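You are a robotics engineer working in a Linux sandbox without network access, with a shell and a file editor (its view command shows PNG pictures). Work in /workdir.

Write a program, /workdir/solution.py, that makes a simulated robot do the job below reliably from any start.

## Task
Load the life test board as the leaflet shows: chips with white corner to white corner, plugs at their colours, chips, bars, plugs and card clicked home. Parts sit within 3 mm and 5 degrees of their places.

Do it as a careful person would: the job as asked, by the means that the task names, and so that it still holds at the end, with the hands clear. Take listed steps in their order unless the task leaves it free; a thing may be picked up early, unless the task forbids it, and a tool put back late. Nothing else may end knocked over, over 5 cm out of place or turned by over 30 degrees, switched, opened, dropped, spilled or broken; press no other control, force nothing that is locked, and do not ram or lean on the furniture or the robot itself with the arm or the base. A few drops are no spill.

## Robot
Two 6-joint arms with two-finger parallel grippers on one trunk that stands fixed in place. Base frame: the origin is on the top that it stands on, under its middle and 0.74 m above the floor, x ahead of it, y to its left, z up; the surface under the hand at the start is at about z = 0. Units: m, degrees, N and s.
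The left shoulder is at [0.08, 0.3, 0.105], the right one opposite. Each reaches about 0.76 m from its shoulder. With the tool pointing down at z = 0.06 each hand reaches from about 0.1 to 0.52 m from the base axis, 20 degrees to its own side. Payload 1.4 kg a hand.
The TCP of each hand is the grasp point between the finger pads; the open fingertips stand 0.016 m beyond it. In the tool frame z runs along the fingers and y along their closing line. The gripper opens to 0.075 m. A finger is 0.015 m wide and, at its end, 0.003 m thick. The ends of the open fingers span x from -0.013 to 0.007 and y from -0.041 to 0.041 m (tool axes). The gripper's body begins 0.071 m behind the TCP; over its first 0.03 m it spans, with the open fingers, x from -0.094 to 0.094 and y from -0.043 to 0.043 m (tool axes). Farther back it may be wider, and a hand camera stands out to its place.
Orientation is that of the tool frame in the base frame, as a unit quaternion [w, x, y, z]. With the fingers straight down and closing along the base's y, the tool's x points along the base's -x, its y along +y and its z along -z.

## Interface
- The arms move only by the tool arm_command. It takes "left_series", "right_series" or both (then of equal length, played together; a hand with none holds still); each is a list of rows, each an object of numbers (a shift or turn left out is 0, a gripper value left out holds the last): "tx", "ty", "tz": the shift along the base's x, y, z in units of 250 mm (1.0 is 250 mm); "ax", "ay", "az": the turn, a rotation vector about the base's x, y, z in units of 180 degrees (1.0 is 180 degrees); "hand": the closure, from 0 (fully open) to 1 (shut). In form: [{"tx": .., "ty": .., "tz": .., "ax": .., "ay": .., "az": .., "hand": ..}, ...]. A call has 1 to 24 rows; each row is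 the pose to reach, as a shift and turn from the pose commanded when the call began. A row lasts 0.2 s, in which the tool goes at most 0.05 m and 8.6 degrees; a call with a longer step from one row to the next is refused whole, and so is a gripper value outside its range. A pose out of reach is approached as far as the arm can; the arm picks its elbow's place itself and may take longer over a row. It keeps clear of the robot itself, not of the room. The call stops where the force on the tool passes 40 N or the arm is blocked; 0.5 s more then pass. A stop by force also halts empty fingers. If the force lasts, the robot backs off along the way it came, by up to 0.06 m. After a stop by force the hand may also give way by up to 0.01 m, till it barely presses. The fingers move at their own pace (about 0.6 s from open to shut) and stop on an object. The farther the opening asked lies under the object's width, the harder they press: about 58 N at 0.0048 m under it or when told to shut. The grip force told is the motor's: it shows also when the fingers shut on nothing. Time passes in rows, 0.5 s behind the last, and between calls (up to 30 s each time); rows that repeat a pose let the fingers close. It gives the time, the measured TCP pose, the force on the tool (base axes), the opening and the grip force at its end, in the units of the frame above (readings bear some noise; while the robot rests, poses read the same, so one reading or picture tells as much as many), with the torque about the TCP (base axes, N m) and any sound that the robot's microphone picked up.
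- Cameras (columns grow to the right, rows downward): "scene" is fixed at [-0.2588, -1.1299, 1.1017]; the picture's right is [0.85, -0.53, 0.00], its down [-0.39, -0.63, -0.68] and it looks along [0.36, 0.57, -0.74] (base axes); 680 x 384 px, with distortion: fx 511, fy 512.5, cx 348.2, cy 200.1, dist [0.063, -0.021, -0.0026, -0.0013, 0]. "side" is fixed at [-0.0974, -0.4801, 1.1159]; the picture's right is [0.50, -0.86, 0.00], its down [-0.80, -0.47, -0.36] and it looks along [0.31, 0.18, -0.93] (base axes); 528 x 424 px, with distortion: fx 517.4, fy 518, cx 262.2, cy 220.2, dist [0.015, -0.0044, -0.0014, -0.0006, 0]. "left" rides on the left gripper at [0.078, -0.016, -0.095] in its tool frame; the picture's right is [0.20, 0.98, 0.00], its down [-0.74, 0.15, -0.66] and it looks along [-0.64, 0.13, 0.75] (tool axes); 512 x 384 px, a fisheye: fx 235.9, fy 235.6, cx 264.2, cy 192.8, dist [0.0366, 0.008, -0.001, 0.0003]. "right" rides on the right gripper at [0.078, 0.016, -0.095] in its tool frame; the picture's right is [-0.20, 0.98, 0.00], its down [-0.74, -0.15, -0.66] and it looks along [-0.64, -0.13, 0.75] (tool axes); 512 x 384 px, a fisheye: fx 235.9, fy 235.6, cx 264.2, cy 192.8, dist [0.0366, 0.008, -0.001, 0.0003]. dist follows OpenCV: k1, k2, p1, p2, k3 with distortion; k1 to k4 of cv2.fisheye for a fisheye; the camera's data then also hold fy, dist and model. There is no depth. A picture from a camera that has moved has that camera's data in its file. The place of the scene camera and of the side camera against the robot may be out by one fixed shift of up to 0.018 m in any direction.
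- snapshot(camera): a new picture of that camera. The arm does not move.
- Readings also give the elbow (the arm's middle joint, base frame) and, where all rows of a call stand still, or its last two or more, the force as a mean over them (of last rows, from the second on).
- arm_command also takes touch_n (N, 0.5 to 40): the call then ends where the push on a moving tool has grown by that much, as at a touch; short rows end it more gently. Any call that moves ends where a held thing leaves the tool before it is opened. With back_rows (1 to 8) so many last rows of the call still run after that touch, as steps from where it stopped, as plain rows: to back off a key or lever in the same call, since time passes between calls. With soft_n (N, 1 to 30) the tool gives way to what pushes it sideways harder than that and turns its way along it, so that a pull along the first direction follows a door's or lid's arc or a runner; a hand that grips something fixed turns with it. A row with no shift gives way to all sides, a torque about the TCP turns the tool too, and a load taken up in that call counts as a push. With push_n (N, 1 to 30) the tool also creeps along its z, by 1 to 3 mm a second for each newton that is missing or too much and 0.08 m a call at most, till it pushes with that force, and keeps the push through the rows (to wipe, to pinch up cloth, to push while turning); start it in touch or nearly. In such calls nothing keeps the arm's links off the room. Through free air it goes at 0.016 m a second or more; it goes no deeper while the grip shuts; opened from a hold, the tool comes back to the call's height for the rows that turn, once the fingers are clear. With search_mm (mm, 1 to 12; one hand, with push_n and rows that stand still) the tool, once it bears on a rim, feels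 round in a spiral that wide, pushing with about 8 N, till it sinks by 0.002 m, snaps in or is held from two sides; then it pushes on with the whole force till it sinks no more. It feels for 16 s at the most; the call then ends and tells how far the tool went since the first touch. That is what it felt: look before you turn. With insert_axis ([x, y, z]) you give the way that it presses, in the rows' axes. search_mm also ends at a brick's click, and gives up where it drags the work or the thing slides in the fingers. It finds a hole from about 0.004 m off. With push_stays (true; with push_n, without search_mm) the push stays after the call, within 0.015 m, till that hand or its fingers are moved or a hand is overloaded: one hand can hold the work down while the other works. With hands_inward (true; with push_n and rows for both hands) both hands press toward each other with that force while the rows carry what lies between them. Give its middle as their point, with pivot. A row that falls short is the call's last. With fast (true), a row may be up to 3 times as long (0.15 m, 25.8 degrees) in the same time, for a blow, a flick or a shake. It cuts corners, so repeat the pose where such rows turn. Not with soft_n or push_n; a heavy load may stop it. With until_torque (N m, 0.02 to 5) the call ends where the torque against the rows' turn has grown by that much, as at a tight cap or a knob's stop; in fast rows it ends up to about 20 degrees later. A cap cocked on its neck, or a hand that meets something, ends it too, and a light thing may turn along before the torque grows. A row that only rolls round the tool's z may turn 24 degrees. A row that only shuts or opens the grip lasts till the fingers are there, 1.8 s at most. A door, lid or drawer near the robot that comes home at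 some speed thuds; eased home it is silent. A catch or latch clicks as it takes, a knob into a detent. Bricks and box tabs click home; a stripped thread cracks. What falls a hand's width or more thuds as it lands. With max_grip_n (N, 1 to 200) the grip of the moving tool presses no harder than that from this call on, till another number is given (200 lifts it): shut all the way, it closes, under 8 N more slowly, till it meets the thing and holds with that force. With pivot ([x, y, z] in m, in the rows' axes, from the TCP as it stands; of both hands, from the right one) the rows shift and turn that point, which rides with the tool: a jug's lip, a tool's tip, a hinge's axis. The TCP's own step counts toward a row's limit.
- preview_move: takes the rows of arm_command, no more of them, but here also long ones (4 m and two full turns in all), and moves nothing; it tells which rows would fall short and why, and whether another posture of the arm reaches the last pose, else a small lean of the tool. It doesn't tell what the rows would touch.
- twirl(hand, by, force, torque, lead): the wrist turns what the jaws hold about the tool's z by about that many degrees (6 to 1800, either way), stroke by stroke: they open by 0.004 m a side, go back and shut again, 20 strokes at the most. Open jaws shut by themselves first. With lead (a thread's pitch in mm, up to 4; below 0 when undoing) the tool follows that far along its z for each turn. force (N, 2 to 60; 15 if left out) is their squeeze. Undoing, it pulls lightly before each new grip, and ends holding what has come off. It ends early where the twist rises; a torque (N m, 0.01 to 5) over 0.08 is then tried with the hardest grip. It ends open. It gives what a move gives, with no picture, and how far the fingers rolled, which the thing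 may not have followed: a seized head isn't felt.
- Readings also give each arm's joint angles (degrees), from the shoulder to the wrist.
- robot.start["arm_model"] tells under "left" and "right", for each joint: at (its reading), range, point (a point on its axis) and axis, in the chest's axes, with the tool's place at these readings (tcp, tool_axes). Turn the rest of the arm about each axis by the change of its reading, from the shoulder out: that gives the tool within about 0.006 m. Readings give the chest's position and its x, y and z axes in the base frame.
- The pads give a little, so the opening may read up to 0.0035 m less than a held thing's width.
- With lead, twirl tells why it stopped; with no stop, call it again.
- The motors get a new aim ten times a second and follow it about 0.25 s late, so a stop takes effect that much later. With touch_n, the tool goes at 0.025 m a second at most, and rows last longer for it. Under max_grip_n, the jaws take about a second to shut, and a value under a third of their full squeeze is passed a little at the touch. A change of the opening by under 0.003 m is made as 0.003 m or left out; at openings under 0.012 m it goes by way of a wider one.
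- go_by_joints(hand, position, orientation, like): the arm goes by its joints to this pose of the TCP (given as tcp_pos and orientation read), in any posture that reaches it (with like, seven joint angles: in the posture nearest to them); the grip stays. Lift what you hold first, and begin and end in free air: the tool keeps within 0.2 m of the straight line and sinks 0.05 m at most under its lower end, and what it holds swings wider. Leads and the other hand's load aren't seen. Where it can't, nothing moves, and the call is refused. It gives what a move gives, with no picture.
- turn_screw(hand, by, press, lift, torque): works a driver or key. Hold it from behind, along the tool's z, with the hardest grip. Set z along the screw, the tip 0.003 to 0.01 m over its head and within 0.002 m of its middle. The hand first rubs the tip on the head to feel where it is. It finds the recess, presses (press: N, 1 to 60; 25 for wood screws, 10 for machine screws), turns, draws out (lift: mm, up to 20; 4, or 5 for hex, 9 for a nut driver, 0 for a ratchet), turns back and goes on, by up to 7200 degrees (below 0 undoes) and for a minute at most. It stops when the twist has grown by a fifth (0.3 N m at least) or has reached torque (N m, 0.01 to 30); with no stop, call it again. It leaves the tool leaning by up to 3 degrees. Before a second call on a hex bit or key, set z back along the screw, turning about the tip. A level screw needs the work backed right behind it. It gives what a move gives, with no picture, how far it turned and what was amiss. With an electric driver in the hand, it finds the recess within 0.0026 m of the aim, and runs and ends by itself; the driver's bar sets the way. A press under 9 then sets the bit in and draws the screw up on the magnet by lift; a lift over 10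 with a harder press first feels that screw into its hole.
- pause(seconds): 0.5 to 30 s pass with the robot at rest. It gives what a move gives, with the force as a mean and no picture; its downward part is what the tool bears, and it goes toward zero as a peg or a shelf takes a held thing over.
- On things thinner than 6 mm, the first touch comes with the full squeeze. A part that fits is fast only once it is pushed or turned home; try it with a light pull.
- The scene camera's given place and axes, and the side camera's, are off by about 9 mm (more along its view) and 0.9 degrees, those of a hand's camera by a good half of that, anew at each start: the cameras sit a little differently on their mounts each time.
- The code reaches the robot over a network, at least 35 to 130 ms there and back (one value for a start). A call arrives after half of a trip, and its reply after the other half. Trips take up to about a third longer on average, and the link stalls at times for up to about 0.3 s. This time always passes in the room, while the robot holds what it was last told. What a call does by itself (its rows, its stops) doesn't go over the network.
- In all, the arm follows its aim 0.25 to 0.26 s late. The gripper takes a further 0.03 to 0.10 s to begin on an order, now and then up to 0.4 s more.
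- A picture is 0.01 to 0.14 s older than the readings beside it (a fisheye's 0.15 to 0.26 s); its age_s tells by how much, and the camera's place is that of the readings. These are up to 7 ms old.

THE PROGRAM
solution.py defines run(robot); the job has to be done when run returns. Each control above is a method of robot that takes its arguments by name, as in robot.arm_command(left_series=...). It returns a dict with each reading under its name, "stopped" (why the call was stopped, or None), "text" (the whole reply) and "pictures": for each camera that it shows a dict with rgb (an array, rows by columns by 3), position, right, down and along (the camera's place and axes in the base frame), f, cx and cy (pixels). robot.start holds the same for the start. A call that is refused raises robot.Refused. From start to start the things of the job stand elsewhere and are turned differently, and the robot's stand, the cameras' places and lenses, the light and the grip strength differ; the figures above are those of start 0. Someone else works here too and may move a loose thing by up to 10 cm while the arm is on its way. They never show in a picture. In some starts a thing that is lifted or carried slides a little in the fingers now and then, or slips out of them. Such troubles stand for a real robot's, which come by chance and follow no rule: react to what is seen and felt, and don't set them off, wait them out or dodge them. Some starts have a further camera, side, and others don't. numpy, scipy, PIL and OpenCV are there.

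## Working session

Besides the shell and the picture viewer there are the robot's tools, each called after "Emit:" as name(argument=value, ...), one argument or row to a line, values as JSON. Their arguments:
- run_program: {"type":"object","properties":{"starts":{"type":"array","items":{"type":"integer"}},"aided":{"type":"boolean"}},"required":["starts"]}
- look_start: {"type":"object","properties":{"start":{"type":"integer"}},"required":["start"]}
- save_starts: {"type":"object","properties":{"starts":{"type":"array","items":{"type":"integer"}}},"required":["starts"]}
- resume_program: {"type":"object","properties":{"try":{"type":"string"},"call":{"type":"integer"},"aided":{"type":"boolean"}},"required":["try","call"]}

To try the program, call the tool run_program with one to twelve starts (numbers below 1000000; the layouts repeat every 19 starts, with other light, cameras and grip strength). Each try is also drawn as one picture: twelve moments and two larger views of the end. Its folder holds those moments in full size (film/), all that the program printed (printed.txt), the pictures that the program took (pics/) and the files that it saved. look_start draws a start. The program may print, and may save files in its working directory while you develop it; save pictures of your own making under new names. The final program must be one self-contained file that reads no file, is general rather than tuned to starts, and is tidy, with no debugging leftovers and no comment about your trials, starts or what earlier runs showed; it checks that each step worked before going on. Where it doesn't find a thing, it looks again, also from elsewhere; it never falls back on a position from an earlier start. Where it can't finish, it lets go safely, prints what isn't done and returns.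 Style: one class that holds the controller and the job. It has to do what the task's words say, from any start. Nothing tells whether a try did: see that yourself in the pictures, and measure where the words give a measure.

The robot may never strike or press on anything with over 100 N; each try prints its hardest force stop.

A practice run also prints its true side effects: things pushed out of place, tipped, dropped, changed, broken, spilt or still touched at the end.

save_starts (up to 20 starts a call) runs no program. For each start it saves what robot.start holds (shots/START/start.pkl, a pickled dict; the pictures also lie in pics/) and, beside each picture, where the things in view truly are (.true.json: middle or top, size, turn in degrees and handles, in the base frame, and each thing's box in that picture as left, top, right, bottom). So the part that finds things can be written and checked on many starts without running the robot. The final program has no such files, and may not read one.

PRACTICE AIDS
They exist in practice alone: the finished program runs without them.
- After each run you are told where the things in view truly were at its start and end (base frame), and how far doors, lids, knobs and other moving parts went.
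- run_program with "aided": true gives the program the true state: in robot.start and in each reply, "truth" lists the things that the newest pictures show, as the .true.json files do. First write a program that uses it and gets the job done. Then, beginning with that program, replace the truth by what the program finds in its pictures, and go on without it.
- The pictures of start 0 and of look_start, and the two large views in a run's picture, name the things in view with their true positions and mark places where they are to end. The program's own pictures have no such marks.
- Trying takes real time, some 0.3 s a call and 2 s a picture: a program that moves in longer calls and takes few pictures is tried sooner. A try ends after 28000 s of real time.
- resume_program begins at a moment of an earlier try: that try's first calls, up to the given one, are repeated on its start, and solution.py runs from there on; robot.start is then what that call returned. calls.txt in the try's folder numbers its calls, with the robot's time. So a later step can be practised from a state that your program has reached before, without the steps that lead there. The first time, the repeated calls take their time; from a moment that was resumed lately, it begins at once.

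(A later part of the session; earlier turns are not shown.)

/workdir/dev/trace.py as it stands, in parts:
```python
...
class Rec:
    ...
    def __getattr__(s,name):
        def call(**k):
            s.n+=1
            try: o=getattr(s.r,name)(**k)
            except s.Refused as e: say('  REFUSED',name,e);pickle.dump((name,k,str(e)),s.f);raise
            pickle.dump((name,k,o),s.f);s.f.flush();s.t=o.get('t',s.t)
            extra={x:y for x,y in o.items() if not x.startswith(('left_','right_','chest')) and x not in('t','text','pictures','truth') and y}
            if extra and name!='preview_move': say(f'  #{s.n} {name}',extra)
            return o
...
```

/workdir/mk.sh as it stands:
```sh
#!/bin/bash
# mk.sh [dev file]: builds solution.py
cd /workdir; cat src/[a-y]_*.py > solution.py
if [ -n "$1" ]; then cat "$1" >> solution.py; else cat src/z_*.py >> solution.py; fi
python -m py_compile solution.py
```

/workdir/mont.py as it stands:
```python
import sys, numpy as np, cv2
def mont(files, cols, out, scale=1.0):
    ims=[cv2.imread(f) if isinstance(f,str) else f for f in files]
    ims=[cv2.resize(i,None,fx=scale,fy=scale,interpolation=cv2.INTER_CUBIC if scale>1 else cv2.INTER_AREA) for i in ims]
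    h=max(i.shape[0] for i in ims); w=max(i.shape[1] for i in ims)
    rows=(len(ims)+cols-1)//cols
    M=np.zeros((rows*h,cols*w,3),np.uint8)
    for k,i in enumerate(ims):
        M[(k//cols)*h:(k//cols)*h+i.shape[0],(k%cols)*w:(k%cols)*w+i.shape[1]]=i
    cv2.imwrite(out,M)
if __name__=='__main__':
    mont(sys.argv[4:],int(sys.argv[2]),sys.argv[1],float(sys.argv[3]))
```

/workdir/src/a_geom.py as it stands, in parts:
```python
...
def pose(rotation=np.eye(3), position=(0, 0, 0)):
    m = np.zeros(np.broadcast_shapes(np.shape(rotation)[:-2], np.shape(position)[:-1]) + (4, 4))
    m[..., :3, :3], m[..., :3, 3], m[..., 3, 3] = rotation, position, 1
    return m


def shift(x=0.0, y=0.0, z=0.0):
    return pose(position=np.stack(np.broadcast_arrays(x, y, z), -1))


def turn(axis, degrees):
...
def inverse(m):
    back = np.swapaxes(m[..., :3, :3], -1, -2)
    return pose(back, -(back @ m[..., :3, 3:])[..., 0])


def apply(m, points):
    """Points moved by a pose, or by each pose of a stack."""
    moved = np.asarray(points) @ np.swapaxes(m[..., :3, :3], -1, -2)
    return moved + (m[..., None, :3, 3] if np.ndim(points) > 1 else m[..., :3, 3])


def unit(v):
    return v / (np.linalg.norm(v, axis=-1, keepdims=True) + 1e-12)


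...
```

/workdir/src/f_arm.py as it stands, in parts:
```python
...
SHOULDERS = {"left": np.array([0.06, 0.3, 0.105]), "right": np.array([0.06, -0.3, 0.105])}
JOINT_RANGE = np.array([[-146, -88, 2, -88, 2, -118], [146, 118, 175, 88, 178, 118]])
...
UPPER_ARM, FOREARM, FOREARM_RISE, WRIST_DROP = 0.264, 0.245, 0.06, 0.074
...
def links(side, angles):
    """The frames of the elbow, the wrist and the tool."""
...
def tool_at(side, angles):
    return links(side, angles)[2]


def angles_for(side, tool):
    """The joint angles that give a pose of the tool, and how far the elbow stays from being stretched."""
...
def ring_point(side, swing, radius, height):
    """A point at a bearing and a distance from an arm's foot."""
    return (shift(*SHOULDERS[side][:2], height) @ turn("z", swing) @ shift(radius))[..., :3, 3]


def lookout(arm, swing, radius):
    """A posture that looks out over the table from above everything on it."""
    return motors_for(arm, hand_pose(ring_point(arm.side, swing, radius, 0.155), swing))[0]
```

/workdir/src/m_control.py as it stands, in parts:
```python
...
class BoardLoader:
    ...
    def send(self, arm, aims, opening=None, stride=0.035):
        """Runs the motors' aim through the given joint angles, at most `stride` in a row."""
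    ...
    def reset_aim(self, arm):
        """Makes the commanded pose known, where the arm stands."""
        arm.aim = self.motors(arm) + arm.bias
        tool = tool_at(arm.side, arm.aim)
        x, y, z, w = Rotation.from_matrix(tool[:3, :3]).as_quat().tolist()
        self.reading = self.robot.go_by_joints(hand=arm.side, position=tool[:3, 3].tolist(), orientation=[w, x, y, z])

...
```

```bash
cd /workdir && wc runs/012_start19/trace.txt; sed 's/  */ /g' runs/012_start19/trace.txt | cut -c1-220 | head -62
```

```text
  697 10450 59822 runs/012_start19/trace.txt
 #2 arm_command {"left joints allow a turn about the tool's z of": [130.0, -120.0]}
 #4 arm_command {"right joints allow a turn about the tool's z of": [130.0, -120.0]}
 #5 arm_command {"left joints allow a turn about the tool's z of": [120.0, -130.0]}
 #8 arm_command {"left joints allow a turn about the tool's z of": [120.0, -130.0]}
 #11 arm_command {"left joints allow a turn about the tool's z of": [120.0, -130.0]}
 #14 arm_command {"left joints allow a turn about the tool's z of": [130.0, -120.0]}
 #17 arm_command {"left joints allow a turn about the tool's z of": [130.0, -120.0]}
 #20 arm_command {"left joints allow a turn about the tool's z of": [130.0, -120.0]}
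 #23 arm_command {"right joints allow a turn about the tool's z of": [130.0, -120.0]}
 #26 arm_command {"right joints allow a turn about the tool's z of": [130.0, -120.0]}
 #29 arm_command {"right joints allow a turn about the tool's z of": [130.0, -120.0]}
 #32 arm_command {"right joints allow a turn about the tool's z of": [120.0, -130.0]}
 #35 arm_command {"right joints allow a turn about the tool's z of": [120.0, -130.0]}
 #38 arm_command {"right joints allow a turn about the tool's z of": [120.0, -130.0]}
#42 t42 survey board (240,-351,0,y-90) leaflet (552,-461,0,y-82) chi(221,30,12,y-93)0.76 chi(213,-115,11,y-93)0.72 chi(216,-39,11,y-92)0.70 hea(345,90,0,y-12)0.89 hea(101,67,1,y66)0.88 hea(439,-179,0,y173)0.77 cla(248,-7
 labels [0. 0. 7.23 0. 6.61 0. 6.92 0. 0. ] terms [ 0.06 0.52 0.34 4.69 0.14 0.95 0.39 -0. 0.5 0. 20.2 -1.27 -3.99 0.11 -0.61] [ -0.08 0.21 -0.15 -2.5 -0.39 0.54 0.49 0. 0.5 0. -10.52 -0.69 -1.33 0.05 -0.78]
#42 t42 plan chip (221,30,12,y-93) price 1.2 right v0 w40 tilt 0>0 to (256,-431,22,y-90) seat
 #43 arm_command {"right joints allow a turn about the tool's z of": [60.0, -180.0]}
 #44 arm_command {"right joints allow a turn about the tool's z of": [50.0, -180.0]}
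#46 t60 refind True (218,38,11,y-92) 0.68
 #47 arm_command {"right joints allow a turn about the tool's z of": [50.0, -180.0]}
 #48 arm_command {"right joints allow a turn about the tool's z of": [60.0, -180.0]}
 #49 arm_command {"right joints allow a turn about the tool's z of": [50.0, -180.0]}
 #50 arm_command {"right joints allow a turn about the tool's z of": [60.0, -180.0]}
#50 t64 settle err [-1.1 0.6 -0.5 -0.2 -0.1 0.1] bias [ 0.1 0.08 -0.27 0.02 -0.11 0.01]
#52 t65 refind True (218,38,12,y-92) 0.72
 #53 arm_command {"right joints allow a turn about the tool's z of": [50.0, -180.0]}
 #54 arm_command {"right joints allow a turn about the tool's z of": [50.0, -180.0]}
 #55 arm_command {"right joints allow a turn about the tool's z of": [50.0, -180.0]}
 #56 arm_command {"right joints allow a turn about the tool's z of": [60.0, -180.0]}
#56 t69 settle err [-0.1 0.7 -1. -0.1 -0. -0.1] bias [ 0.04 0.22 0.05 -0.21 -0.1 -0.04]
 #57 arm_command {"right joints allow a turn about the tool's z of": [50.0, -180.0]}
#57 t70 glide off [ 0.53 -0.23 1.78] rot [-0.2 -0.1 0.1] F [-0.3, -1.2, 0.9]
 #58 arm_command {"right joints allow a turn about the tool's z of": [50.0, -180.0]}
 #59 arm_command {"right joints allow a turn about the tool's z of": [60.0, -180.0]}
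#59 t73 glide off [ 0.83 -0.85 -6.42] rot [0.7 0.4 0.2] F [-0.7, -0.8, -1.4]
#61 t74 fit_held [ 0.3 1.3 0.2 0.1 -0.4 0.2] w38.9 m0.75
 #62 arm_command {"right joints allow a turn about the tool's z of": [160.0, -90.0]}
#64 t81 fit_held [0.1 0.9 0.6 0.2 0.6 0.3] w38.9 m0.87
#64 t81 over_seat [-2.7 1.8 28.1 0.7 1.1 0. ]
 #65 arm_command {"right joints allow a turn about the tool's z of": [150.0, -90.0]}
 #66 arm_command {"right joints allow a turn about the tool's z of": [150.0, -90.0]}
 #67 arm_command {"right joints allow a turn about the tool's z of": [150.0, -90.0]}
 #68 arm_command {"right joints allow a turn about the tool's z of": [150.0, -90.0]}
#68 t85 settle err [-1. -0.6 0.6 0. -0.3 0. ] bias [-0.13 -0.08 0.01 0.18 0. -0.2 ]
#70 t86 fit_held [0.1 1. 0.6 0.3 0.9 0.4] w38.9 m0.76
#70 t86 over_seat [0.9 0.7 7.6 0.1 0.3 0.1]
 #71 arm_command {"right joints allow a turn about the tool's z of": [150.0, -90.0]}
 #72 arm_command {"right joints allow a turn about the tool's z of": [150.0, -90.0]}
 #73 arm_command {"right joints allow a turn about the tool's z of": [150.0, -90.0]}
 #74 arm_command {"right joints allow a turn about the tool's z of": [150.0, -90.0]}
#74 t89 settle err [-0.3 -0.6 0.4 -0.1 -0.2 0.1] bias [ 0.07 -0.29 -0.27 0.51 -0.01 -0.01]
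#76 t90 fit_held [0. 0.7 0.9 0.1 1. 0.4] w38.9 m0.78
#76 t90 over_seat [ 1.1 -0.1 8.3 0. 0.1 -0.2]
 #77 arm_command {"right joints allow a turn about the tool's z of": [150.0, -90.0]}
 #78 arm_command {"right joints allow a turn about the tool's z of": [150.0, -90.0]}
 #79 arm_command {"right joints allow a turn about the tool's z of": [150.0, -90.0]}
 #80 arm_command {"right joints allow a turn about the tool's z of": [150.0, -90.0]}
#80 t94 settle err [-1. 0.8 -0.5 -0.1 -0.1 -0.1] bias [ 0.03 -0.24 -0.01 0.42 0.13 0.06]
#82 t95 fit_held [-0. 1.1 0.4 0.7 1.4 0.4] w38.9 m0.73
#82 t95 over_seat [-0.4 1.2 8.6 0.7 0.5 0. ]
 #83 arm_command {"right joints allow a turn about the tool's z of": [150.0, -90.0]}
```

```bash
cd /workdir && sed -i "s/if not x.startswith(('left_','right_','chest'))/if not x.startswith(('left_','right_','chest')) and 'joints allow' not in x/" dev/trace.py; grep -v "^  #[0-9]* arm_command {\"[a-z]* joints allow[^}']*}$" runs/012_start19/trace.txt | sed 's/  */ /g; s/"right joints allow[^]]*\]//' > tmp/tr.txt; grep -v "settle\|fit_held\|refind" tmp/tr.txt | sed -n '4,200p' | cut -c1-130 | awk 'NR<=26 || (NR>60)' | head -150
```

```text
 #8 arm_command {"left joints allow a turn about the tool's z of": [120.0, -130.0]}
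 #11 arm_command {"left joints allow a turn about the tool's z of": [120.0, -130.0]}
 #14 arm_command {"left joints allow a turn about the tool's z of": [130.0, -120.0]}
 #17 arm_command {"left joints allow a turn about the tool's z of": [130.0, -120.0]}
 #20 arm_command {"left joints allow a turn about the tool's z of": [130.0, -120.0]}
 #23 arm_command {}
 #26 arm_command {}
 #29 arm_command {}
 #32 arm_command {}
 #35 arm_command {}
 #38 arm_command {}
#42 t42 survey board (240,-351,0,y-90) leaflet (552,-461,0,y-82) chi(221,30,12,y-93)0.76 chi(213,-115,11,y-93)0.72 chi(216,-39,11,
 labels [0. 0. 7.23 0. 6.61 0. 6.92 0. 0. ] terms [ 0.06 0.52 0.34 4.69 0.14 0.95 0.39 -0. 0.5 0. 20.2 -1.27 -3.99 0.11 -0.61] [ -
#42 t42 plan chip (221,30,12,y-93) price 1.2 right v0 w40 tilt 0>0 to (256,-431,22,y-90) seat
 #43 arm_command {}
 #44 arm_command {}
 #47 arm_command {}
 #48 arm_command {}
 #49 arm_command {}
 #50 arm_command {}
 #53 arm_command {}
 #54 arm_command {}
 #55 arm_command {}
 #56 arm_command {}
 #57 arm_command {}
#57 t70 glide off [ 0.53 -0.23 1.78] rot [-0.2 -0.1 0.1] F [-0.3, -1.2, 0.9]
#96 t107 push 0N off [-0.49 -0.18 0.41] rot [0.1 0.1 0.1] F [0.3, -0.1, 1.7]
 #97 arm_command {}
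 #98 arm_command {}
#98 t110 glide off [ 0.18 1.13 -2.51] rot [-0.1 0.3 -0.2] F [-0.9, -0.2, -0.9]
 #99 arm_command {}
 #100 arm_command {}
 #101 arm_command {}
 #102 arm_command {}
 #103 arm_command {}
#103 t115 glide off [-0.32 0.32 9.86] rot [ 0.3 0.1 -0.1] F [-1.4, 0.0, 7.9]
 #104 arm_command {}
#104 t116 push 8N off [0.18 0.56 9.39] rot [ 0.3 -0.1 -0.1] F [-2.1, -1.5, 16.2]
 #105 arm_command {}
#105 t117 push 16N off [0.38 0.49 9.2 ] rot [ 0.3 -0.1 -0.1] F [-5.1, 0.2, 22.4]
 #106 arm_command {}
#106 t118 push 24N off [-0.78 1.15 5.91] rot [-0.3 0.4 0. ] F [-4.5, 2.2, 27.4]
 #107 arm_command {}
#107 t120 push 30N off [-1.1 1.62 5.2 ] rot [-0.5 0.3 0.1] F [-7.8, 0.1, 34.3]
 #108 arm_command {}
#108 t123 push 0N off [ 0.67 -1.21 4.86] rot [ 0.8 -0.5 0.2] F [-1.0, -0.4, 2.4]
 #109 arm_command {}
#109 t124 glide off [ 1.45 1.46 -2.52] rot [-0.1 0.4 -0.1] F [-0.6, -0.6, -0.3]
#109 t124 plan chip (213,-115,11,y-93) price 1.1 right v0 w40 tilt 1>0 to (256,-351,22,y-90) seat
 #110 arm_command {}
 #113 arm_command {}
 #114 arm_command {}
 #115 arm_command {}
 #116 arm_command {}
 #119 arm_command {}
 #120 arm_command {}
#120 t135 glide off [-0.06 0.39 3.13] rot [-0.2 -0.4 -0. ] F [-0.2, -0.3, 0.6]
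 #121 arm_command {}
 #122 arm_command {}
#122 t138 glide off [-0.71 -0.73 -1.83] rot [0.2 0.2 0.1] F [-1.4, 0.6, -1.3]
 #125 arm_command {}
#127 t144 over_seat [-1.1 -0.2 29.9 0.8 1. -0.3]
 #128 arm_command {}
 #129 arm_command {}
 #130 arm_command {}
 #131 arm_command {}
#133 t149 over_seat [ 0.9 -1.1 8.5 -0.9 0.5 0.3]
 #134 arm_command {}
 #135 arm_command {}
 #136 arm_command {}
 #137 arm_command {}
#139 t154 over_seat [-0.5 0.5 7.3 0.8 -0. -0.1]
 #140 arm_command {}
 #141 arm_command {}
 #142 arm_command {}
 #143 arm_command {}
#145 t158 over_seat [ 0. 0.2 8.3 0.2 -0.5 -0.1]
 #146 arm_command {}
#146 t160 glide off [ 1.22 -0.89 1.11] rot [-0. -0.4 0.3] F [0.1, 0.1, 2.9]
#148 t161 over_seat [ 0.2 0. 1.6 -0.4 0.4 -0.1]
 #149 arm_command {}
#149 t162 glide off [ 0.15 -0.32 3.61] rot [-0. -0.2 0. ] F [0.5, 0.2, 3.1]
#151 t163 over_seat [ 0.2 0.3 1.3 0.2 0.1 -0.3]
 #152 arm_command {}
#152 t164 push 5N off [0.5 0.02 0.94] rot [-0.2 -0.3 0.2] F [1.0, 0.3, 5.4]
#154 t166 over_seat [ 0.1 -0.1 1.9 -0.3 0.2 -0.1]
 #155 arm_command {}
#155 t167 push 0N off [-0.71 -0.32 0.4 ] rot [-0. 0.2 0.1] F [-0.5, 0.4, 1.6]
 #156 arm_command {}
 #157 arm_command {}
#157 t169 glide off [-1.73 -0.23 -1.34] rot [-0.1 0.3 0.1] F [0.1, 0.1, -1.2]
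 #158 arm_command {}
 #159 arm_command {}
 #160 arm_command {}
 #161 arm_command {}
 #162 arm_command {}
 #163 arm_command {}
#163 t175 glide off [ 0.63 -0.31 10.64] rot [ 0. -0.2 0.1] F [0.2, 0.3, 14.2]
 #164 arm_command {}
#164 t177 push 8N off [ 1.23 0.55 10.27] rot [ 0. -0.7 -0.1] F [-2.2, -0.7, 17.2]
 #165 arm_command {}
#165 t178 push 16N off [ 0.94 -0.14 9.55] rot [-0.1 -0.6 0.1] F [-4.2, -0.2, 25.9]
 #166 arm_command {}
#166 t179 push 24N off [-0.67 0.39 6.58] rot [-0.2 -0.4 -0. ] F [-5.3, 0.9, 30.8]
 #167 arm_command {}
#167 t180 push 30N off [-0.38 1.05 6.44] rot [-0.2 -0.4 -0.2] F [-8.2, 0.4, 35.6]
 #168 arm_command {}
#168 t183 push 0N off [ 1.14 -0.98 3.91] rot [ 0.3 -0.9 0.3] F [-1.2, 0.7, 4.5]
 #169 arm_command {}
#169 t185 glide off [-1.81 0.16 -4.44] rot [-0.1 0.9 0. ] F [-0.3, 0.5, -2.8]
#169 t185 plan chip (216,-39,11,y-92) price 1.2 right v0 w40 tilt 0>0 to (256,-271,22,y-90) seat
 #170 arm_command {}
 #173 arm_command {}
 #174 arm_command {}
 #175 arm_command {}
 #176 arm_command {}
 #179 arm_command {}
 #180 arm_command {}
 #181 arm_command {}
 #182 arm_command {}
 #183 arm_command {}
#183 t198 glide off [0.13 1.03 3.31] rot [-0.5 -0.3 -0.1] F [0.0, -0.8, 0.9]
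 #184 arm_command {}
 #185 arm_command {}
#185 t201 glide off [-0.36 -2.23 -1.84] rot [0.3 0.2 0.1] F [0.1, -0.2, -1.7]
 #188 arm_command {}
#190 t206 over_seat [-1.4 0.4 29.6 0.5 1.1 0.4]
 #191 arm_command {}
 #192 arm_command {}
 #193 arm_command {}
#195 t211 over_seat [ 0.3 0.9 7.5 0.5 -0.2 -0.3]
 #196 arm_command {}
 #197 arm_command {}
 #198 arm_command {}
 #199 arm_command {}
#201 t215 over_seat [ 0.5 1.2 9.3 0. 0. -0.2]
 #202 arm_command {}
 #203 arm_command {}
 #204 arm_command {}
#206 t219 over_seat [ 0.2 -0.2 7.9 0.3 0.2 -0. ]
 #207 arm_command {}
#207 t221 glide off [0.68 0.06 1.2 ] rot [-0.2 -0.5 0.1] F [0.2, -0.1, 2.9]
#209 t222 over_seat [ 0.1 0.3 1.3 -0.3 0.3 -0.3]
 #210 arm_command {}
#210 t223 glide off [0.44 0.04 3.26] rot [-0.2 0. 0.2] F [2.3, -0.3, 2.8]
#212 t224 over_seat [ 0. 0.3 1.3 -0.1 0.1 -0.3]
 #213 arm_command {}
#213 t226 push 5N off [ 0.57 -0.18 1. ] rot [-0.3 0.1 0.4] F [1.1, 0.7, 6.2]
#215 t227 over_seat [-0.1 0.3 1.2 0. 0.4 -0. ]
 #216 arm_command {}
```

View /workdir/runs/012_start19/film.png

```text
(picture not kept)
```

```bash
cd /workdir && cat > dev/calls.py <<'E'
import pickle
def calls(d):
    f=open(f'runs/{d}/calls.pkl','rb');out=[]
    try:
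        while 1: out.append(pickle.load(f))
    except EOFError: return out
E
python - <<'E'
exec(open('dev/calls.py').read())
C=calls('012_start19')
import collections
print(collections.Counter(k for c in C[1:] for k in c[2] if not k.startswith(('left','right'))))
for i,c in enumerate(C[1:],1):
    t=c[2].get('text','')
    if 'click' in t or 'sound' in t or 'thud' in t: print(i,t[-200:])
E
grep -v "arm_command {}\|joints allow" tmp/tr.txt > tmp/tr2.txt; awk '/plan heat/{n++} n==1' tmp/tr2.txt | grep -v "settle\|fit_held\|refind" | cut -c1-120;  awk '/plan clamp/{n++} n==2' tmp/tr2.txt | grep -v "settle\|fit_held\|refind"| cut -c1-120; awk '/plan white/{n++} n>=1' tmp/tr2.txt | grep -v "settle" | cut -c1-120 | head -40
```

```text
Counter({'stopped': 573, 'text': 573, 'pictures': 573, 't': 463, 'chest position': 463, 'chest axes': 463, 'taken': 110, 'heard': 4})
555 0441, -0.161, 0.315]
right joints allow a turn about the tool's z of: [0.0, -260.0]
chest position: [0.0001, 0.0001, 0.1052]
chest axes: [[1.0, 0.0, 0.0], [0.0, 1.0, 0.0], [0.0, 0.0, 1.0]]
heard: thud
#230 t246 plan heat sink (345,90,0,y-12) price 1.8 right v0 w44 tilt 14>14 to (256,-431,31,y-90) seat
#244 t260 glide off [ 0.29 -0.23 0.22] rot [-0.1 -0.1 0.2] F [1.4, 2.0, -0.1]
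#246 t263 glide off [-0.41 -1.08 0.15] rot [-0.1 0.3 0.1] F [-3.4, -4.1, -2.7]
#251 t270 over_seat [-1.1 0.5 59. -0.8 0. -0.4]
#257 t275 over_seat [ 0. -1.4 44.2 -0.4 0.1 -0.4]
#260 t277 over_seat [-0.2 -0.4 45.6 0. -0.1 -0.1]
#261 t279 glide off [ 1.51 -1.84 5.36] rot [ 0.3 -0.5 -0.1] F [-0.3, -0.1, 2.9]
#263 t280 over_seat [ 1.7 2.2 41.8 0.5 -0.5 0.2]
#264 t283 glide off [ 0.61 -1.21 38.21] rot [ 1.3 -2.1 -0.2] F [-3.9, 3.4, 31.2]
#266 t284 over_seat [ 1.8 2.3 41.7 0. -1.7 0. ]
#267 t286 push 5N off [ 2.62 -1.32 40.91] rot [ 1.7 -2.3 -0.5] F [-4.2, 3.9, 35.8]
#269 t287 over_seat [ 1.8 2.5 41.6 0.2 -1.7 -0. ]
#270 t290 push 0N off [1.59 0.14 5.37] rot [ 0.5 -1.2 -0.3] F [-0.9, 1.7, 3.0]
#272 t293 glide off [ 0.03 -0.24 2.19] rot [ 0.3 -0.5 -0.1] F [-0.4, 0.3, -2.5]
#393 t426 plan clamp bar (289,-647,0,y90) price 1.5 right v0 w16 tilt 7>7 to (256,-351,57,y90) seat
#406 t439 glide off [ 1.43 -1.2 2.85] rot [ 0.4 -0.1 -0.1] F [0.0, 0.3, 1.0]
#408 t441 glide off [ 0.52 0.65 -7.69] rot [-0.6 0.4 -0.1] F [-0.6, -0.2, -1.4]
#413 t446 over_seat [-3. -1. 36.7 0.8 0.5 -0.3]
#419 t452 over_seat [ 0.3 0.1 19.2 -0.3 0.1 0.2]
#420 t454 glide off [0.16 0.09 0.41] rot [-0.2 -0. 0.3] F [-0.3, 0.3, -0.1]
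#422 t455 over_seat [-0.2 -0.1 10.9 -0.3 0.4 -0.2]
#423 t456 glide off [ 0.97 -0.42 3.18] rot [-0.1 -0.4 0.1] F [1.8, 0.0, 5.2]
#425 t457 over_seat [-0. -0.5 1.5 0.2 -0.6 -0.4]
#426 t459 push 8N off [0.93 0.53 1.21] rot [-0.5 0.2 0.4] F [1.3, -0.3, 9.3]
#427 t460 push 16N off [0.93 0.57 0.9 ] rot [-0.5 -0.1 0.3] F [0.4, -0.5, 18.1]
#428 t461 push 24N off [0.57 0.74 0.21] rot [-0.5 -0.2 0.3] F [-0.5, -0.1, 22.3]
 #429 arm_command {, 'heard': 'snap, snap'}
#429 t462 push 30N off [-1.16 1.49 -3.49] rot [-0.7 0.6 0.4] F [-1.4, -0.6, 26.0]
#431 t463 over_seat [-0.1 -0.3 0.4 -0.4 0. -0.5]
#432 t466 push 0N off [ 1.23 -1.1 3.85] rot [ 0.5 -0.8 0.1] F [-0.1, 1.6, 4.9]
#434 t468 glide off [-1. 0.37 -2.02] rot [-0. 0.3 -0. ] F [0.1, 0.3, -0.4]
#474 t510 plan white plug (80,-576,6,y52) price 15.4 right v0 w28 tilt 1>0 to (313,-105,7,y-90) spot
#477 t518 refind True (80,-577,5,y51) 0.79
#481 t521 refind True (82,-576,5,y52) 0.74
#484 t524 glide off [-0.72 -0.22 2.19] rot [-0.2 -0.2 0.1] F [0.1, -0.8, 0.8]
#486 t527 glide off [-0.16 2.39 -2.81] rot [0.3 0.4 0.1] F [-0.3, -0.5, -1.3]
#488 t528 fit_held [-0.8 0.2 -0.2 -0.6 -0.6 2.8] w27.0 m0.85
#492 t537 fit_held [-0.7 0.3 -0.2 -0.6 -0.3 2.1] w27.0 m0.72
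#497 t542 glide off [-0.64 1.11 1.42] rot [-0.2 0.1 -0.3] F [-0.1, -0.1, 0.7]
#499 t544 glide off [-0.9 -0.82 -4.37] rot [-0.5 0.6 0. ] F [0.6, -0.3, -2.0]
#499 t544 plan white plug (313,-105,7,y-90) price 9.9 right v0 w26 tilt 49>41 to (189,-431,18,y90) seat
#502 t552 refind True (315,-105,7,y-89) 0.53
#508 t556 refind True (315,-104,7,y-89) 0.43
#510 t559 glide off [-0.47 -0.23 0.61] rot [ 0.3 -0.1 -0. ] F [0.0, -0.3, 1.7]
#512 t561 glide off [-1.48 -2.28 -3.61] rot [ 0.2 0.3 -0.2] F [0.3, 1.4, -1.6]
#514 t562 fit_held [ 0.1 0.9 0.2 -2.8 0.1 -0.1] w25.1 m0.50
#518 t572 fit_held [ 0.2 0.6 -1. -1. 0.5 -0. ] w25.1 m0.92
#518 t572 over_seat [ 1.2 2. 26.7 2.3 -0.2 0.2]
 #519 arm_command {'right hand out of reach, approached as far as the arm can': "row 1 (row 1: the arm would meet the ro
 #521 arm_command {'right hand out of reach, approached as far as the arm can': "row 2 (row 2: the arm would meet the ro
#524 t577 fit_held [ 0.2 0.6 -0.9 -1.1 0.4 -0.2] w25.1 m0.91
#524 t577 over_seat [ 4.4 3. 25.5 1.2 -0.7 -0.6]
 #526 arm_command {'right hand out of reach, approached as far as the arm can': "row 2 (row 2: the arm would meet the ro
 #527 arm_command {'right hand out of reach, approached as far as the arm can': "row 3 (row 3: the arm would meet the ro
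 #528 arm_command {'right hand out of reach, approached as far as the arm can': "row 1 (row 1: the arm would meet the ro
#530 t582 fit_held [ 0.1 0.6 -0.7 -1.2 0.3 -0.1] w25.1 m0.91
#530 t582 over_seat [20.9 -0.9 28.6 -0.3 -4.5 0.1]
 #531 arm_command {'right hand out of reach, approached as far as the arm can': "row 1 (row 1: the arm would meet the ro
 #532 arm_command {'right hand out of reach, approached as far as the arm can': "row 1 (row 1: the arm would meet the ro
 #533 arm_command {'right hand out of reach, approached as far as the arm can': "row 1 (row 1: the arm would meet the ro
 #534 arm_command {'right hand out of reach, approached as far as the arm can': "row 1 (row 1: the arm would meet the ro
#536 t587 fit_held [ 0.1 0.6 -0.7 -1.2 0.3 -0.1] w25.1 m0.91
#536 t587 over_seat [21.8 -1.1 29. -0.3 -4.7 0.2]
 #537 arm_command {'right hand out of reach, approached as far as the arm can': "row 1 (row 1: the arm would meet the ro
 #538 arm_command {'right hand out of reach, approached as far as the arm can': "row 1 (row 1: the arm would meet the ro
 #539 arm_command {'right hand out of reach, approached as far as the arm can': "row 1 (row 1: the arm would meet the ro
 #540 arm_command {'right hand out of reach, approached as far as the arm can': "row 1 (row 1: the arm would meet the ro
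 #541 arm_command {'right hand out of reach, approached as far as the arm can': "row 1 (row 1: the arm would meet the ro
#541 t591 glide off [ 0.96 19.13 25.66] rot [3.8 0.3 2.9] F [1.1, 0.5, -0.1]
#543 t592 fit_held [ 0.2 0.6 -1. -1. 0.5 -0.2] w25.1 m0.86
#543 t592 over_seat [21.9 -1.1 28.7 -0.1 -4.6 0. ]
```

```bash
cd /workdir && grep -n "heard" tmp/tr2.txt | cut -c1-100; grep "over_seat" tmp/tr2.txt | awk '{print $1,$4,$5,$6,$7,$8,$9,$10}' | tr '\n' ';' | cut -c1-3200; echo; tail -22 tmp/tr2.txt | head -8 | cut -c1-150; python - <<'E'
exec(open('dev/calls.py').read())
C=calls('012_start19')
print(C[519][2]['text'][:420]);print(C[519][2]['stopped'])
E
```

```text
217: #387 arm_command {, 'heard': 'snap'}
246: #429 arm_command {, 'heard': 'snap, snap'}
274: #469 arm_command {, 'heard': 'snap, snap'}
344: #555 arm_command {, 'heard': 'thud'}
#64 [-2.7 1.8 28.1 0.7 1.1 0. ];#70 [0.9 0.7 7.6 0.1 0.3 0.1] ;#76 [ 1.1 -0.1 8.3 0. 0.1 -0.2];#82 [-0.4 1.2 8.6 0.7 0.5 0. ];#89 [ 0.2 0. 2.7 -0.6 -0.4 -0.1];#92 [ 0.2 0. 2.7 -0.5 -0.7 0.;#95 [ 0.3 0.6 1.8 0.3 -0.3 -0.;#127 [-1.1 -0.2 29.9 0.8 1. -0.3] ;#133 [ 0.9 -1.1 8.5 -0.9 0.5 0.3];#139 [-0.5 0.5 7.3 0.8 -0. -0.1] ;#145 [ 0. 0.2 8.3 0.2 -0.5 -0.1];#148 [ 0.2 0. 1.6 -0.4 0.4 -0.1];#151 [ 0.2 0.3 1.3 0.2 0.1 -0.3];#154 [ 0.1 -0.1 1.9 -0.3 0.2 -0.1];#190 [-1.4 0.4 29.6 0.5 1.1 0.4] ;#195 [ 0.3 0.9 7.5 0.5 -0.2 -0.3];#201 [ 0.5 1.2 9.3 0. 0. -0.2];#206 [ 0.2 -0.2 7.9 0.3 0.2 -0.;#209 [ 0.1 0.3 1.3 -0.3 0.3 -0.3];#212 [ 0. 0.3 1.3 -0.1 0.1 -0.3];#215 [-0.1 0.3 1.2 0. 0.4 -0. ];#251 [-1.1 0.5 59. -0.8 0. -0.4] ;#257 [ 0. -1.4 44.2 -0.4 0.1 -0.4];#260 [-0.2 -0.4 45.6 0. -0.1 -0.1] ;#263 [ 1.7 2.2 41.8 0.5 -0.5 0.2];#266 [ 1.8 2.3 41.7 0. -1.7 0.;#269 [ 1.8 2.5 41.6 0.2 -1.7 -0.;#292 [ 0.1 1.4 63.6 0.5 0.2 -0.1];#298 [-0.3 0.1 44.9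 -0.2 0.1 0.1] ;#301 [-0.1 -0.3 36.9 -0.3 -0. -0.2] ;#304 [-0.3 -0.4 1.8 -0.1 -0.1 -0.1] ;#307 [-0.3 -0.4 1.7 -0.2 -0.3 -0.1] ;#329 [ 1.4 -0.3 60.8 0.9 0.3 0.7];#335 [-0.7 -0.6 45.1 -0.1 0.4 -0.1] ;#339 [-0.1 0. 45.8 -0.1 0.2 0.1] ;#342 [ 0.1 0.6 37.5 -0.2 -0.1 0.2];#345 [ 0.2 0.7 1.8 0.2 0.1 -0.3];#348 [ 0.2 0.6 1.9 0.2 -0.1 -0.1];#372 [-1.7 -0.2 39.8 0.3 -0.3 0. ];#378 [ 0.3 -0.3 19.5 -0.1 0.1 0.;#381 [ 0.1 -0.6 11.1 -0.1 0.1 0.1];#384 [-0.2 -1.6 1.1 -0.3 -0. 0.1] ;#390 [-0.1 -1.5 -0.1 -0.8 -0. 0. ];#413 [-3. -1. 36.7 0.8 0.5 -0.3] ;#419 [ 0.3 0.1 19.2 -0.3 0.1 0.2];#422 [-0.2 -0.1 10.9 -0.3 0.4 -0.2] ;#425 [-0. -0.5 1.5 0.2 -0.6 -0.4] ;#431 [-0.1 -0.3 0.4 -0.4 0. -0.5] ;#453 [ 1. -1.6 36.8 1. 0. 0.2];#459 [ 0.4 0.4 19.2 0. 0.2 -0.2];#462 [ 0.2 -0.2 10.3 -0.3 0.3 0.3];#465 [-0.1 -0.5 1.1 0.1 0.1 -0.1] ;#471 [-0.1 -0.5 0.4 -0.3 -0.1 -0.1] ;#518 [ 1.2 2. 26.7 2.3 -0.2 0.2];#524 [ 4.4 3. 25.5 1.2 -0.7 -0.6];#530 [20.9 -0.9 28.6 -0.3 -4.5 0.1] ;#536 [21.8 -1.1 29. -0.3 -4.7 0.2] ;#543 [21.9 -1.1 28.7 -0.1 -4.6 0. ];#546 [21.8 -1.1 28.7 -0.2 -4.6 0.1] ;#552 [21.9 -1. 28.7 -0.1 -4.6 0. ];

 #568 arm_command {'right hand out of reach, approached as far as the arm can': "row 1 (row 1: the arm would meet the robot's body; short by 0.015 m a
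 #569 arm_command {'right hand out of reach, approached as far as the arm can': "row 1 (row 1: the arm would meet the robot's body; short by 0.016 m a
#569 t622 settle err [ 31.2 -34.1 16.7 -0.8 13.1 -11.9] bias [ 3.56 5.79 5.82 -5.77 2.14 3.8 ]
 #570 arm_command {'right hand out of reach, approached as far as the arm can': "row 1 (row 1: the arm would meet the robot's body; short by 0.014 m a
#570 t623 glide off [ 5.96 45.95 -1.3 ] rot [ -0.8 13.1 -11.9] F [-3.4, -6.3, 15.9]
 #573 arm_command {'right hand out of reach, approached as far as the arm can': "row 1 (row 1: the arm would meet the robot's body; short by 0.014 m a
#573 t626 glide off [ 0.11 0.33 -34.94] rot [-0. 0.1 0. ] F [-4.2, -4.8, 18.3]
Traceback (most recent call last):
t: 572.8
left_tcp_pos: [0.0538, 0.4936, 0.1563]
left_orientation: [0.009, 0.714, -0.7, -0.009]
left_wrist_force: [0.6, 0.9, 1.0]
left_ft_torque: [-0.04, 0.02, -0.01]
left_width: 0.0751
left_finger_force: 0.0
left_joint angles: [-90.8, -7.1, 0.0, 104.1, 83.0, 91.4, 0.3]
left_elbow: [0.06, 0.287, 0.3671]
right_tcp_pos: [0.1908, -0.4207, 0.0754]
right_orientation: [-0.024, 0.948, -0.002, 0.316]
right_wrist_force: [-0.1,
None
```

```bash
cd /workdir && cat > dev/e10.py <<'E'
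import pickle,re
def run(robot):
    J=BoardLoader(robot);a=J.arms[1];J.reset_aim(a);rng=np.random.default_rng(int(abs(a.first).sum()*1000));out=[]
    J.send(a,[lookout(a,0,.25)],40)
    start=tool_at('right',a.aim)
    def prev(tools):
        mv=np.c_[(tools[:,:3,3]-start[:3,3])/.25,Rotation.from_matrix(tools[:,:3,:3]@start[:3,:3].T).as_rotvec()/np.pi]
        try: return robot.preview_move(right_series=[dict(zip(("tx","ty","tz","ax","ay","az"),m)) for m in mv.tolist()])['text']
        except Exception as e: return 'ERR'+str(e)
    while len(out)<1500:
        rs=np.linspace(.27,.04,24);sw=rng.uniform(-20,20)
        T=pose(position=ring_point('right',sw,rs,rng.uniform(-.01,.16)))@turn('z',sw+rng.uniform(-180,180))@turn('y',180-rng.uniform(-45,55))@turn('x',rng.normal()*4)
        q,st=angles_for('right',T);ok=np.minimum(q-JOINT_RANGE[0],JOINT_RANGE[1]-q).min(-1)>1
        if not ok[:12].all() or abs(q[0,5])>105: continue
        out.append(('foot',T,ok,prev(T)))
    pickle.dump(out,open('prev.pkl','wb'))
E
./mk.sh dev/e10.py
```

```text
(no output)
```

Emit:
run_program(
  starts=[12],
)

```text
start 12: the program ran to its end; ended at 143 s after 1502 calls; force stops 0; side effects: none; picture: runs/013_start12/film.png
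truly, at the start (base frame, m): heat sink middle [0.389, 0.351, 0.013], turned -115.0 degrees; heat sink middle [0.331, 0.156, 0.013], turned 128.0 degrees; heat sink middle [0.367, 0.014, 0.013], turned -8.0 degrees; ceramic chip middle [0.217, 0.297, 0.017], turned -94.0 degrees; clamp bar middle [0.264, -0.304, 0.006], turned -73.0 degrees; red load plug middle [0.373, -0.398, 0.007], turned -171.0 degrees; ceramic chip middle [0.212, 0.222, 0.017], turned -94.0 degrees; clamp bar middle [0.431, -0.294, 0.006], turned -176.0 degrees; yellow load plug middle [0.002, -0.191, 0.007], turned -109.0 degrees; ceramic chip middle [0.208, 0.148, 0.017], turned -94.0 degrees; clamp bar middle [0.231, -0.474, 0.006], turned 164.0 degrees; white load plug middle [0.137, -0.232, 0.007], turned 147.0 degrees; pattern card middle [0.357, -0.227, 0.032], turned -102.0 degrees; card block middle [0.358, -0.226, 0.007], turned -102.0 degrees; chip stand middle [0.212, 0.222, 0.006], turned -94.0 degrees; plug carrier middle [0.18, -0.335, 0.005], turned -90.0 degrees
truly, at the end (base frame, m): heat sink middle [0.389, 0.351, 0.013], turned -115.0 degrees; heat sink middle [0.331, 0.156, 0.013], turned 128.0 degrees; heat sink middle [0.367, 0.014, 0.013], turned -8.0 degrees; ceramic chip middle [0.217, 0.297, 0.017], turned -94.0 degrees; clamp bar middle [0.264, -0.304, 0.006], turned -73.0 degrees; red load plug middle [0.373, -0.398, 0.007], turned -171.0 degrees; ceramic chip middle [0.212, 0.222, 0.017], turned -94.0 degrees; clamp bar middle [0.431, -0.294, 0.006], turned -176.0 degrees; yellow load plug middle [0.002, -0.191, 0.007], turned -109.0 degrees; ceramic chip middle [0.208, 0.148, 0.017], turned -94.0 degrees; clamp bar middle [0.231, -0.474, 0.006], turned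 164.0 degrees; white load plug middle [0.137, -0.232, 0.007], turned 147.0 degrees; pattern card middle [0.357, -0.227, 0.032], turned -102.0 degrees; card block middle [0.358, -0.226, 0.007], turned -102.0 degrees; plug carrier middle [0.18, -0.335, 0.005], turned -90.0 degrees; chip stand middle [0.212, 0.222, 0.006], turned -94.0 degrees
```

```bash
cd /workdir && cat > tmp/t21.py <<'E'
exec(open("pre.py").read());import re
P=pickle.load(open('runs/013_start12/prev.pkl','rb'));B=[];F=[]
for k,T,ok,txt in P:
    m=re.search(r'\(row (\d+): ([^;]*); short by ([\d.]+) m',txt)
    if m and 'meet' in m.group(2):
        i=int(m.group(1))-1
        if i>0 and ok[:i+1].all() and float(m.group(3))<.012:
            d=unit(T[0,:3,3]-T[-1,:3,3]);B.append(pose(T[i,:3,:3],T[i,:3,3]+d*float(m.group(3))))
B=np.array(B);q=angles_for('right',B)[0]*(0,1,1,1,1,1);print(len(B))
el,wr,tool=shift(*-SHOULDERS['right']-(.02,0,0))@np.array(links('right',q));tool[:,:3,3]*=1000;up=el[:,:3,3]/UPPER_ARM
K=int(sys.argv[1]);rng=np.random.default_rng(int(sys.argv[2]))
def dist(p):
    S=p[:4*K].reshape(K,4);A=p[4*K:]
    c=np.r_[S[:,:3],S[:,:3]*(1,-1,1)];r=np.r_[S[:,3],S[:,3]]
    P=apply(tool,c)
    s=(P@up[:,:,None])[...,0];n=np.sqrt(np.maximum((P**2).sum(-1)-s*s,0))
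    d1=np.hypot(n,np.minimum(s-A[0],0))-36
    d2=np.linalg.norm(P,axis=-1)-A[1]
    d3=np.linalg.norm([P[...,0]+20,P[...,1],np.maximum(P[...,2]-A[2],0)],axis=0)-A[3]
    return np.stack([d1-r,d2-r,d3-r],1).reshape(len(P),-1)
best=None
for trial in range(6):
    S0=np.array([[80,10,-105,20],[-44,0,-130,45],[-10,20,-70,25],[-75,25,-75,25],[-5,15,-15,15],[-40,20,-45,20],[-44,0,-210,45],[40,0,-90,15]][:K],float)+rng.normal(size=(K,4))*(8,8,8,3)
    p0=np.r_[S0.ravel(),40,38,-50,38];p=p0
    for soft in(6,2,.5):
        def res(p):
            d=dist(p);m=d.min(1);return np.r_[m-soft*np.log(np.exp(-(d-m[:,None])/soft).sum(1)),(p-p0)*.05]
        p=least_squares(res,p,loss='soft_l1',f_scale=2,max_nfev=30).x
    e=dist(p).min(1);c=np.abs(e).mean()
    if best is None or c<best[0]: best=(c,p,e)
c,p,e=best;print(K,c,np.percentile(e,[0,1,5,25,50,75,95,99,100]));print(p[:4*K].reshape(K,4).round(),p[4*K:].round());print(np.bincount(dist(p).argmin(1),minlength=6*K).reshape(3,2,K).sum(1))
E
(timeout 500 python tmp/t21.py 5 1 > tmp/o1.txt 2>&1 &  timeout 500 python tmp/t21.py 8 2 > tmp/o2.txt 2>&1; wait); cat tmp/o1.txt tmp/o2.txt
```

```text
961
5 4.793994290108324 [-37.552 -27.568 -15.24   -2.14    0.024   2.329  12.693  18.887  24.144]
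[[  99.   25. -111.    1.]
 [   3.  106. -156.   -6.]
 [  -1.   36.  -64.    9.]
 [ -43.    0.  -68.   44.]
 [   1.   23.  -15.    6.]] [ 78.  52. -51.  45.]
[[141  59   0   0   0]
 [179  38 282 105 117]
 [ 33   0   4   0   3]]
961
8 4.466079388910481 [-33.939 -22.333 -11.485  -1.972  -0.051   2.117  13.514  19.729  28.512]
[[ 117.   36. -113.  -12.]
 [ -99.   70. -141.   16.]
 [  -1.   38.  -68.    2.]
 [ -39.   -0.  -69.   39.]
 [   4.   21.    2.   -2.]
 [   3.   34.  -41.   -2.]
 [ -41.    1. -226.   15.]
 [  48. -101. -129.  -19.]] [ 62.  57. -59.  46.]
[[143   1   0   0   0   0   0  30]
 [128  24 236 122  67 117   0  51]
 [ 36   0   0   0   3   0   0   3]]
```

```bash
cd /workdir && cat > tmp/t22.py <<'E'
exec(open("tmp/t21.py").read().split("K=int")[0])
import matplotlib
E
python -c "import matplotlib" 2>&1 | tail -1; cat > tmp/t22.py <<'E'
exec(open("pre.py").read());import re
P=pickle.load(open('runs/013_start12/prev.pkl','rb'));B=[];SH=[];FR=[]
for k,T,ok,txt in P:
    m=re.search(r'short: row ([\d, ]+) \(row (\d+): ([^;]*); short by ([\d.]+) m and ([\d.]+)',txt)
    if m and 'meet' in m.group(3):
        i=int(m.group(2))-1
        if i>0 and ok[:i+1].all(): B.append(T[i]);SH.append((float(m.group(4))*1000,float(m.group(5))));FR.append(T[i-1])
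B=np.array(B);SH=np.array(SH);print(len(B),np.percentile(SH,[0,10,50,90,99],axis=0).T)
def frames(B):
    q=angles_for('right',B)[0]*(0,1,1,1,1,1)
    el,wr,tool=shift(*-SHOULDERS['right']-(.02,0,0))@np.array(links('right',q));tool[:,:3,3]*=1000
    return tool,inverse(turn('y',q[:,1]))@tool,q
t1,t2,q=frames(B);f1,f2,_=frames(np.array(FR))
K=int(sys.argv[1]);rng=np.random.default_rng(int(sys.argv[2]))
def dist(p,t1=t1,t2=t2):
    S=p[:4*K].reshape(K,4);A=p[4*K:]
    P=apply(t1,S[:,:3]);Q=apply(t2,S[:,:3]);n=lambda *v:np.sqrt(sum(x*x for x in v))
    d1=n(Q[...,0]-A[0],Q[...,1],np.minimum(Q[...,2]-A[1],0))-36
    d2=n(P[...,0]-A[2],np.maximum(np.abs(P[...,1]-A[3])-A[4],0),P[...,2]-A[5])-A[6]
    d3=n(P[...,0]+20,P[...,1],np.maximum(P[...,2]-A[7],0))-A[8]
    return (np.stack([d1,d2,d3],1)-S[:,3]).reshape(len(P),-1)
S0=np.array([[80,16,-105,20],[-44,0,-130,45],[-10,25,-70,25],[-10,-25,-70,25],[-75,25,-75,25],[-75,-25,-75,25],[-5,20,-15,15],[-5,-20,-15,15],[-44,0,-210,45],[40,10,-90,15],[-30,25,-45,15],[-30,-25,-45,15]][:K],float)
best=None
for trial in range(5):
    p0=np.r_[(S0+rng.normal(size=(K,4))*(6,6,6,3)).ravel(),0,40,0,0,15,0,38,-50,38];p=p0
    for soft in(4,1.5,.5):
        def res(p):
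            d=dist(p);m=d.min(1);return np.r_[m-soft*np.log(np.exp(-(d-m[:,None])/soft).sum(1))+SH[:,0],(p-p0)*.1]
        p=least_squares(res,p,loss='soft_l1',f_scale=2,max_nfev=25).x
    e=dist(p).min(1)+SH[:,0];c=np.abs(e).mean()
    if best is None or c<best[0]: best=(c,p,e)
c,p,e=best;print(K,c,np.percentile(e,[0,1,5,25,50,75,95,99,100]));print(np.c_[p[:4*K].reshape(K,4).round(),np.bincount(dist(p).argmin(1),minlength=3*K).reshape(3,K).T],p[4*K:].round())
for i in np.argsort(-np.abs(e))[:10]: print(e[i].round(),SH[i],q[i].round(),(B[i,:3,3]-SHOULDERS['right']*(1,1,0))*1000,dist(p)[i].argmin())
E
(timeout 550 python tmp/t22.py 9 1 > tmp/o1.txt 2>&1 &  timeout 550 python tmp/t22.py 12 2 > tmp/o2.txt 2>&1; wait); cat tmp/o1.txt; head -14 tmp/o2.txt
```

```text
ModuleNotFoundError: No module named 'matplotlib'
1151 [[ 3.  4.  8. 12. 13.]
 [ 0.  0.  0.  0.  0.]]
9 2.9748847656507347 [-18.79   -9.108  -5.492  -1.665  -0.122   1.882   8.498  19.959  30.751]
[[  82.   20. -104.   33.  135.  254.   11.]
 [  -8.    9. -121.   46.    0.   73.    0.]
 [  -0.   37.  -57.   23.    0.  116.    1.]
 [  -3.  -34.  -64.   27.    0.  223.    1.]
 [ -42.    0.  -66.   61.    0.   95.    0.]
 [ -89.   -0.  -99.   75.    0.   61.    0.]
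 [  -1.   20.  -11.   25.    0.   56.    0.]
 [  -2.  -20.  -11.   25.    0.  106.   12.]
 [  25.  -64. -303.   39.    7.    0.    0.]] [-14.  29. -21.   2. -17.  -6.  62. -50.  33.]
31.0 [8. 0.] [ -0. -26. 157.  39.  59. -65.] [155.488 -37.731  -9.375] 10
29.0 [5. 0.] [  0. -41. 154.  47. 121.  45.] [155.999  35.556  35.59 ] 9
27.0 [10.  0.] [  0. -13. 149.  61. 116. -61.] [132.643  44.787  35.67 ] 14
26.0 [10.  0.] [ -0. -38. 161.  33.  56. -54.] [176.671 -34.459  10.59 ] 10
25.0 [10.  0.] [ -0. -39. 161.  31.  58. -48.] [178.014 -26.668   7.832] 10
23.0 [4. 0.] [  0. -10. 146.  71. 125. -43.] [134.133  40.104  73.18 ] 13
23.0 [9. 0.] [ -0.  -5. 152.  58.  58.  55.] [134.546 -38.696  29.018] 14
22.0 [12.  0.] [  0.  -4. 155.  55. 121. -51.] [129.881   5.559  17.487] 10
22.0 [7. 0.] [ -0. -15. 156.  51.  73.  59.] [115.297 -33.264  -4.838] 12
21.0 [10.  0.] [  0.  12. 148.  58. 113. -32.] [98.723 15.931  4.173] 11
1151 [[ 3.  4.  8. 12. 13.]
 [ 0.  0.  0.  0.  0.]]
12 2.5983453906352874 [-17.329  -7.555  -4.867  -1.508  -0.125   1.904   6.86   15.958  28.884]
[[  81.   19. -105.   27.  135.  244.   19.]
 [   9.  -60. -137.  -10.    0.   24.    0.]
 [  -2.   33.  -60.   21.    0.  128.    3.]
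 [  -4.  -33.  -64.   22.    0.  223.    2.]
 [ -74.   69. -118.   13.    0.   14.    0.]
 [ -50. -123.  -72.  -16.    3.    6.   12.]
 [   2.   21.  -10.   15.    0.   50.    0.]
 [  -2.  -20.  -12.   18.    0.  105.   13.]
 [  14.  -50. -282.   41.   11.    0.    0.]
 [  34.   88. -140.  -14.   15.   13.    1.]
 [ -26.   25.  -33.   18.    0.   11.    0.]
```

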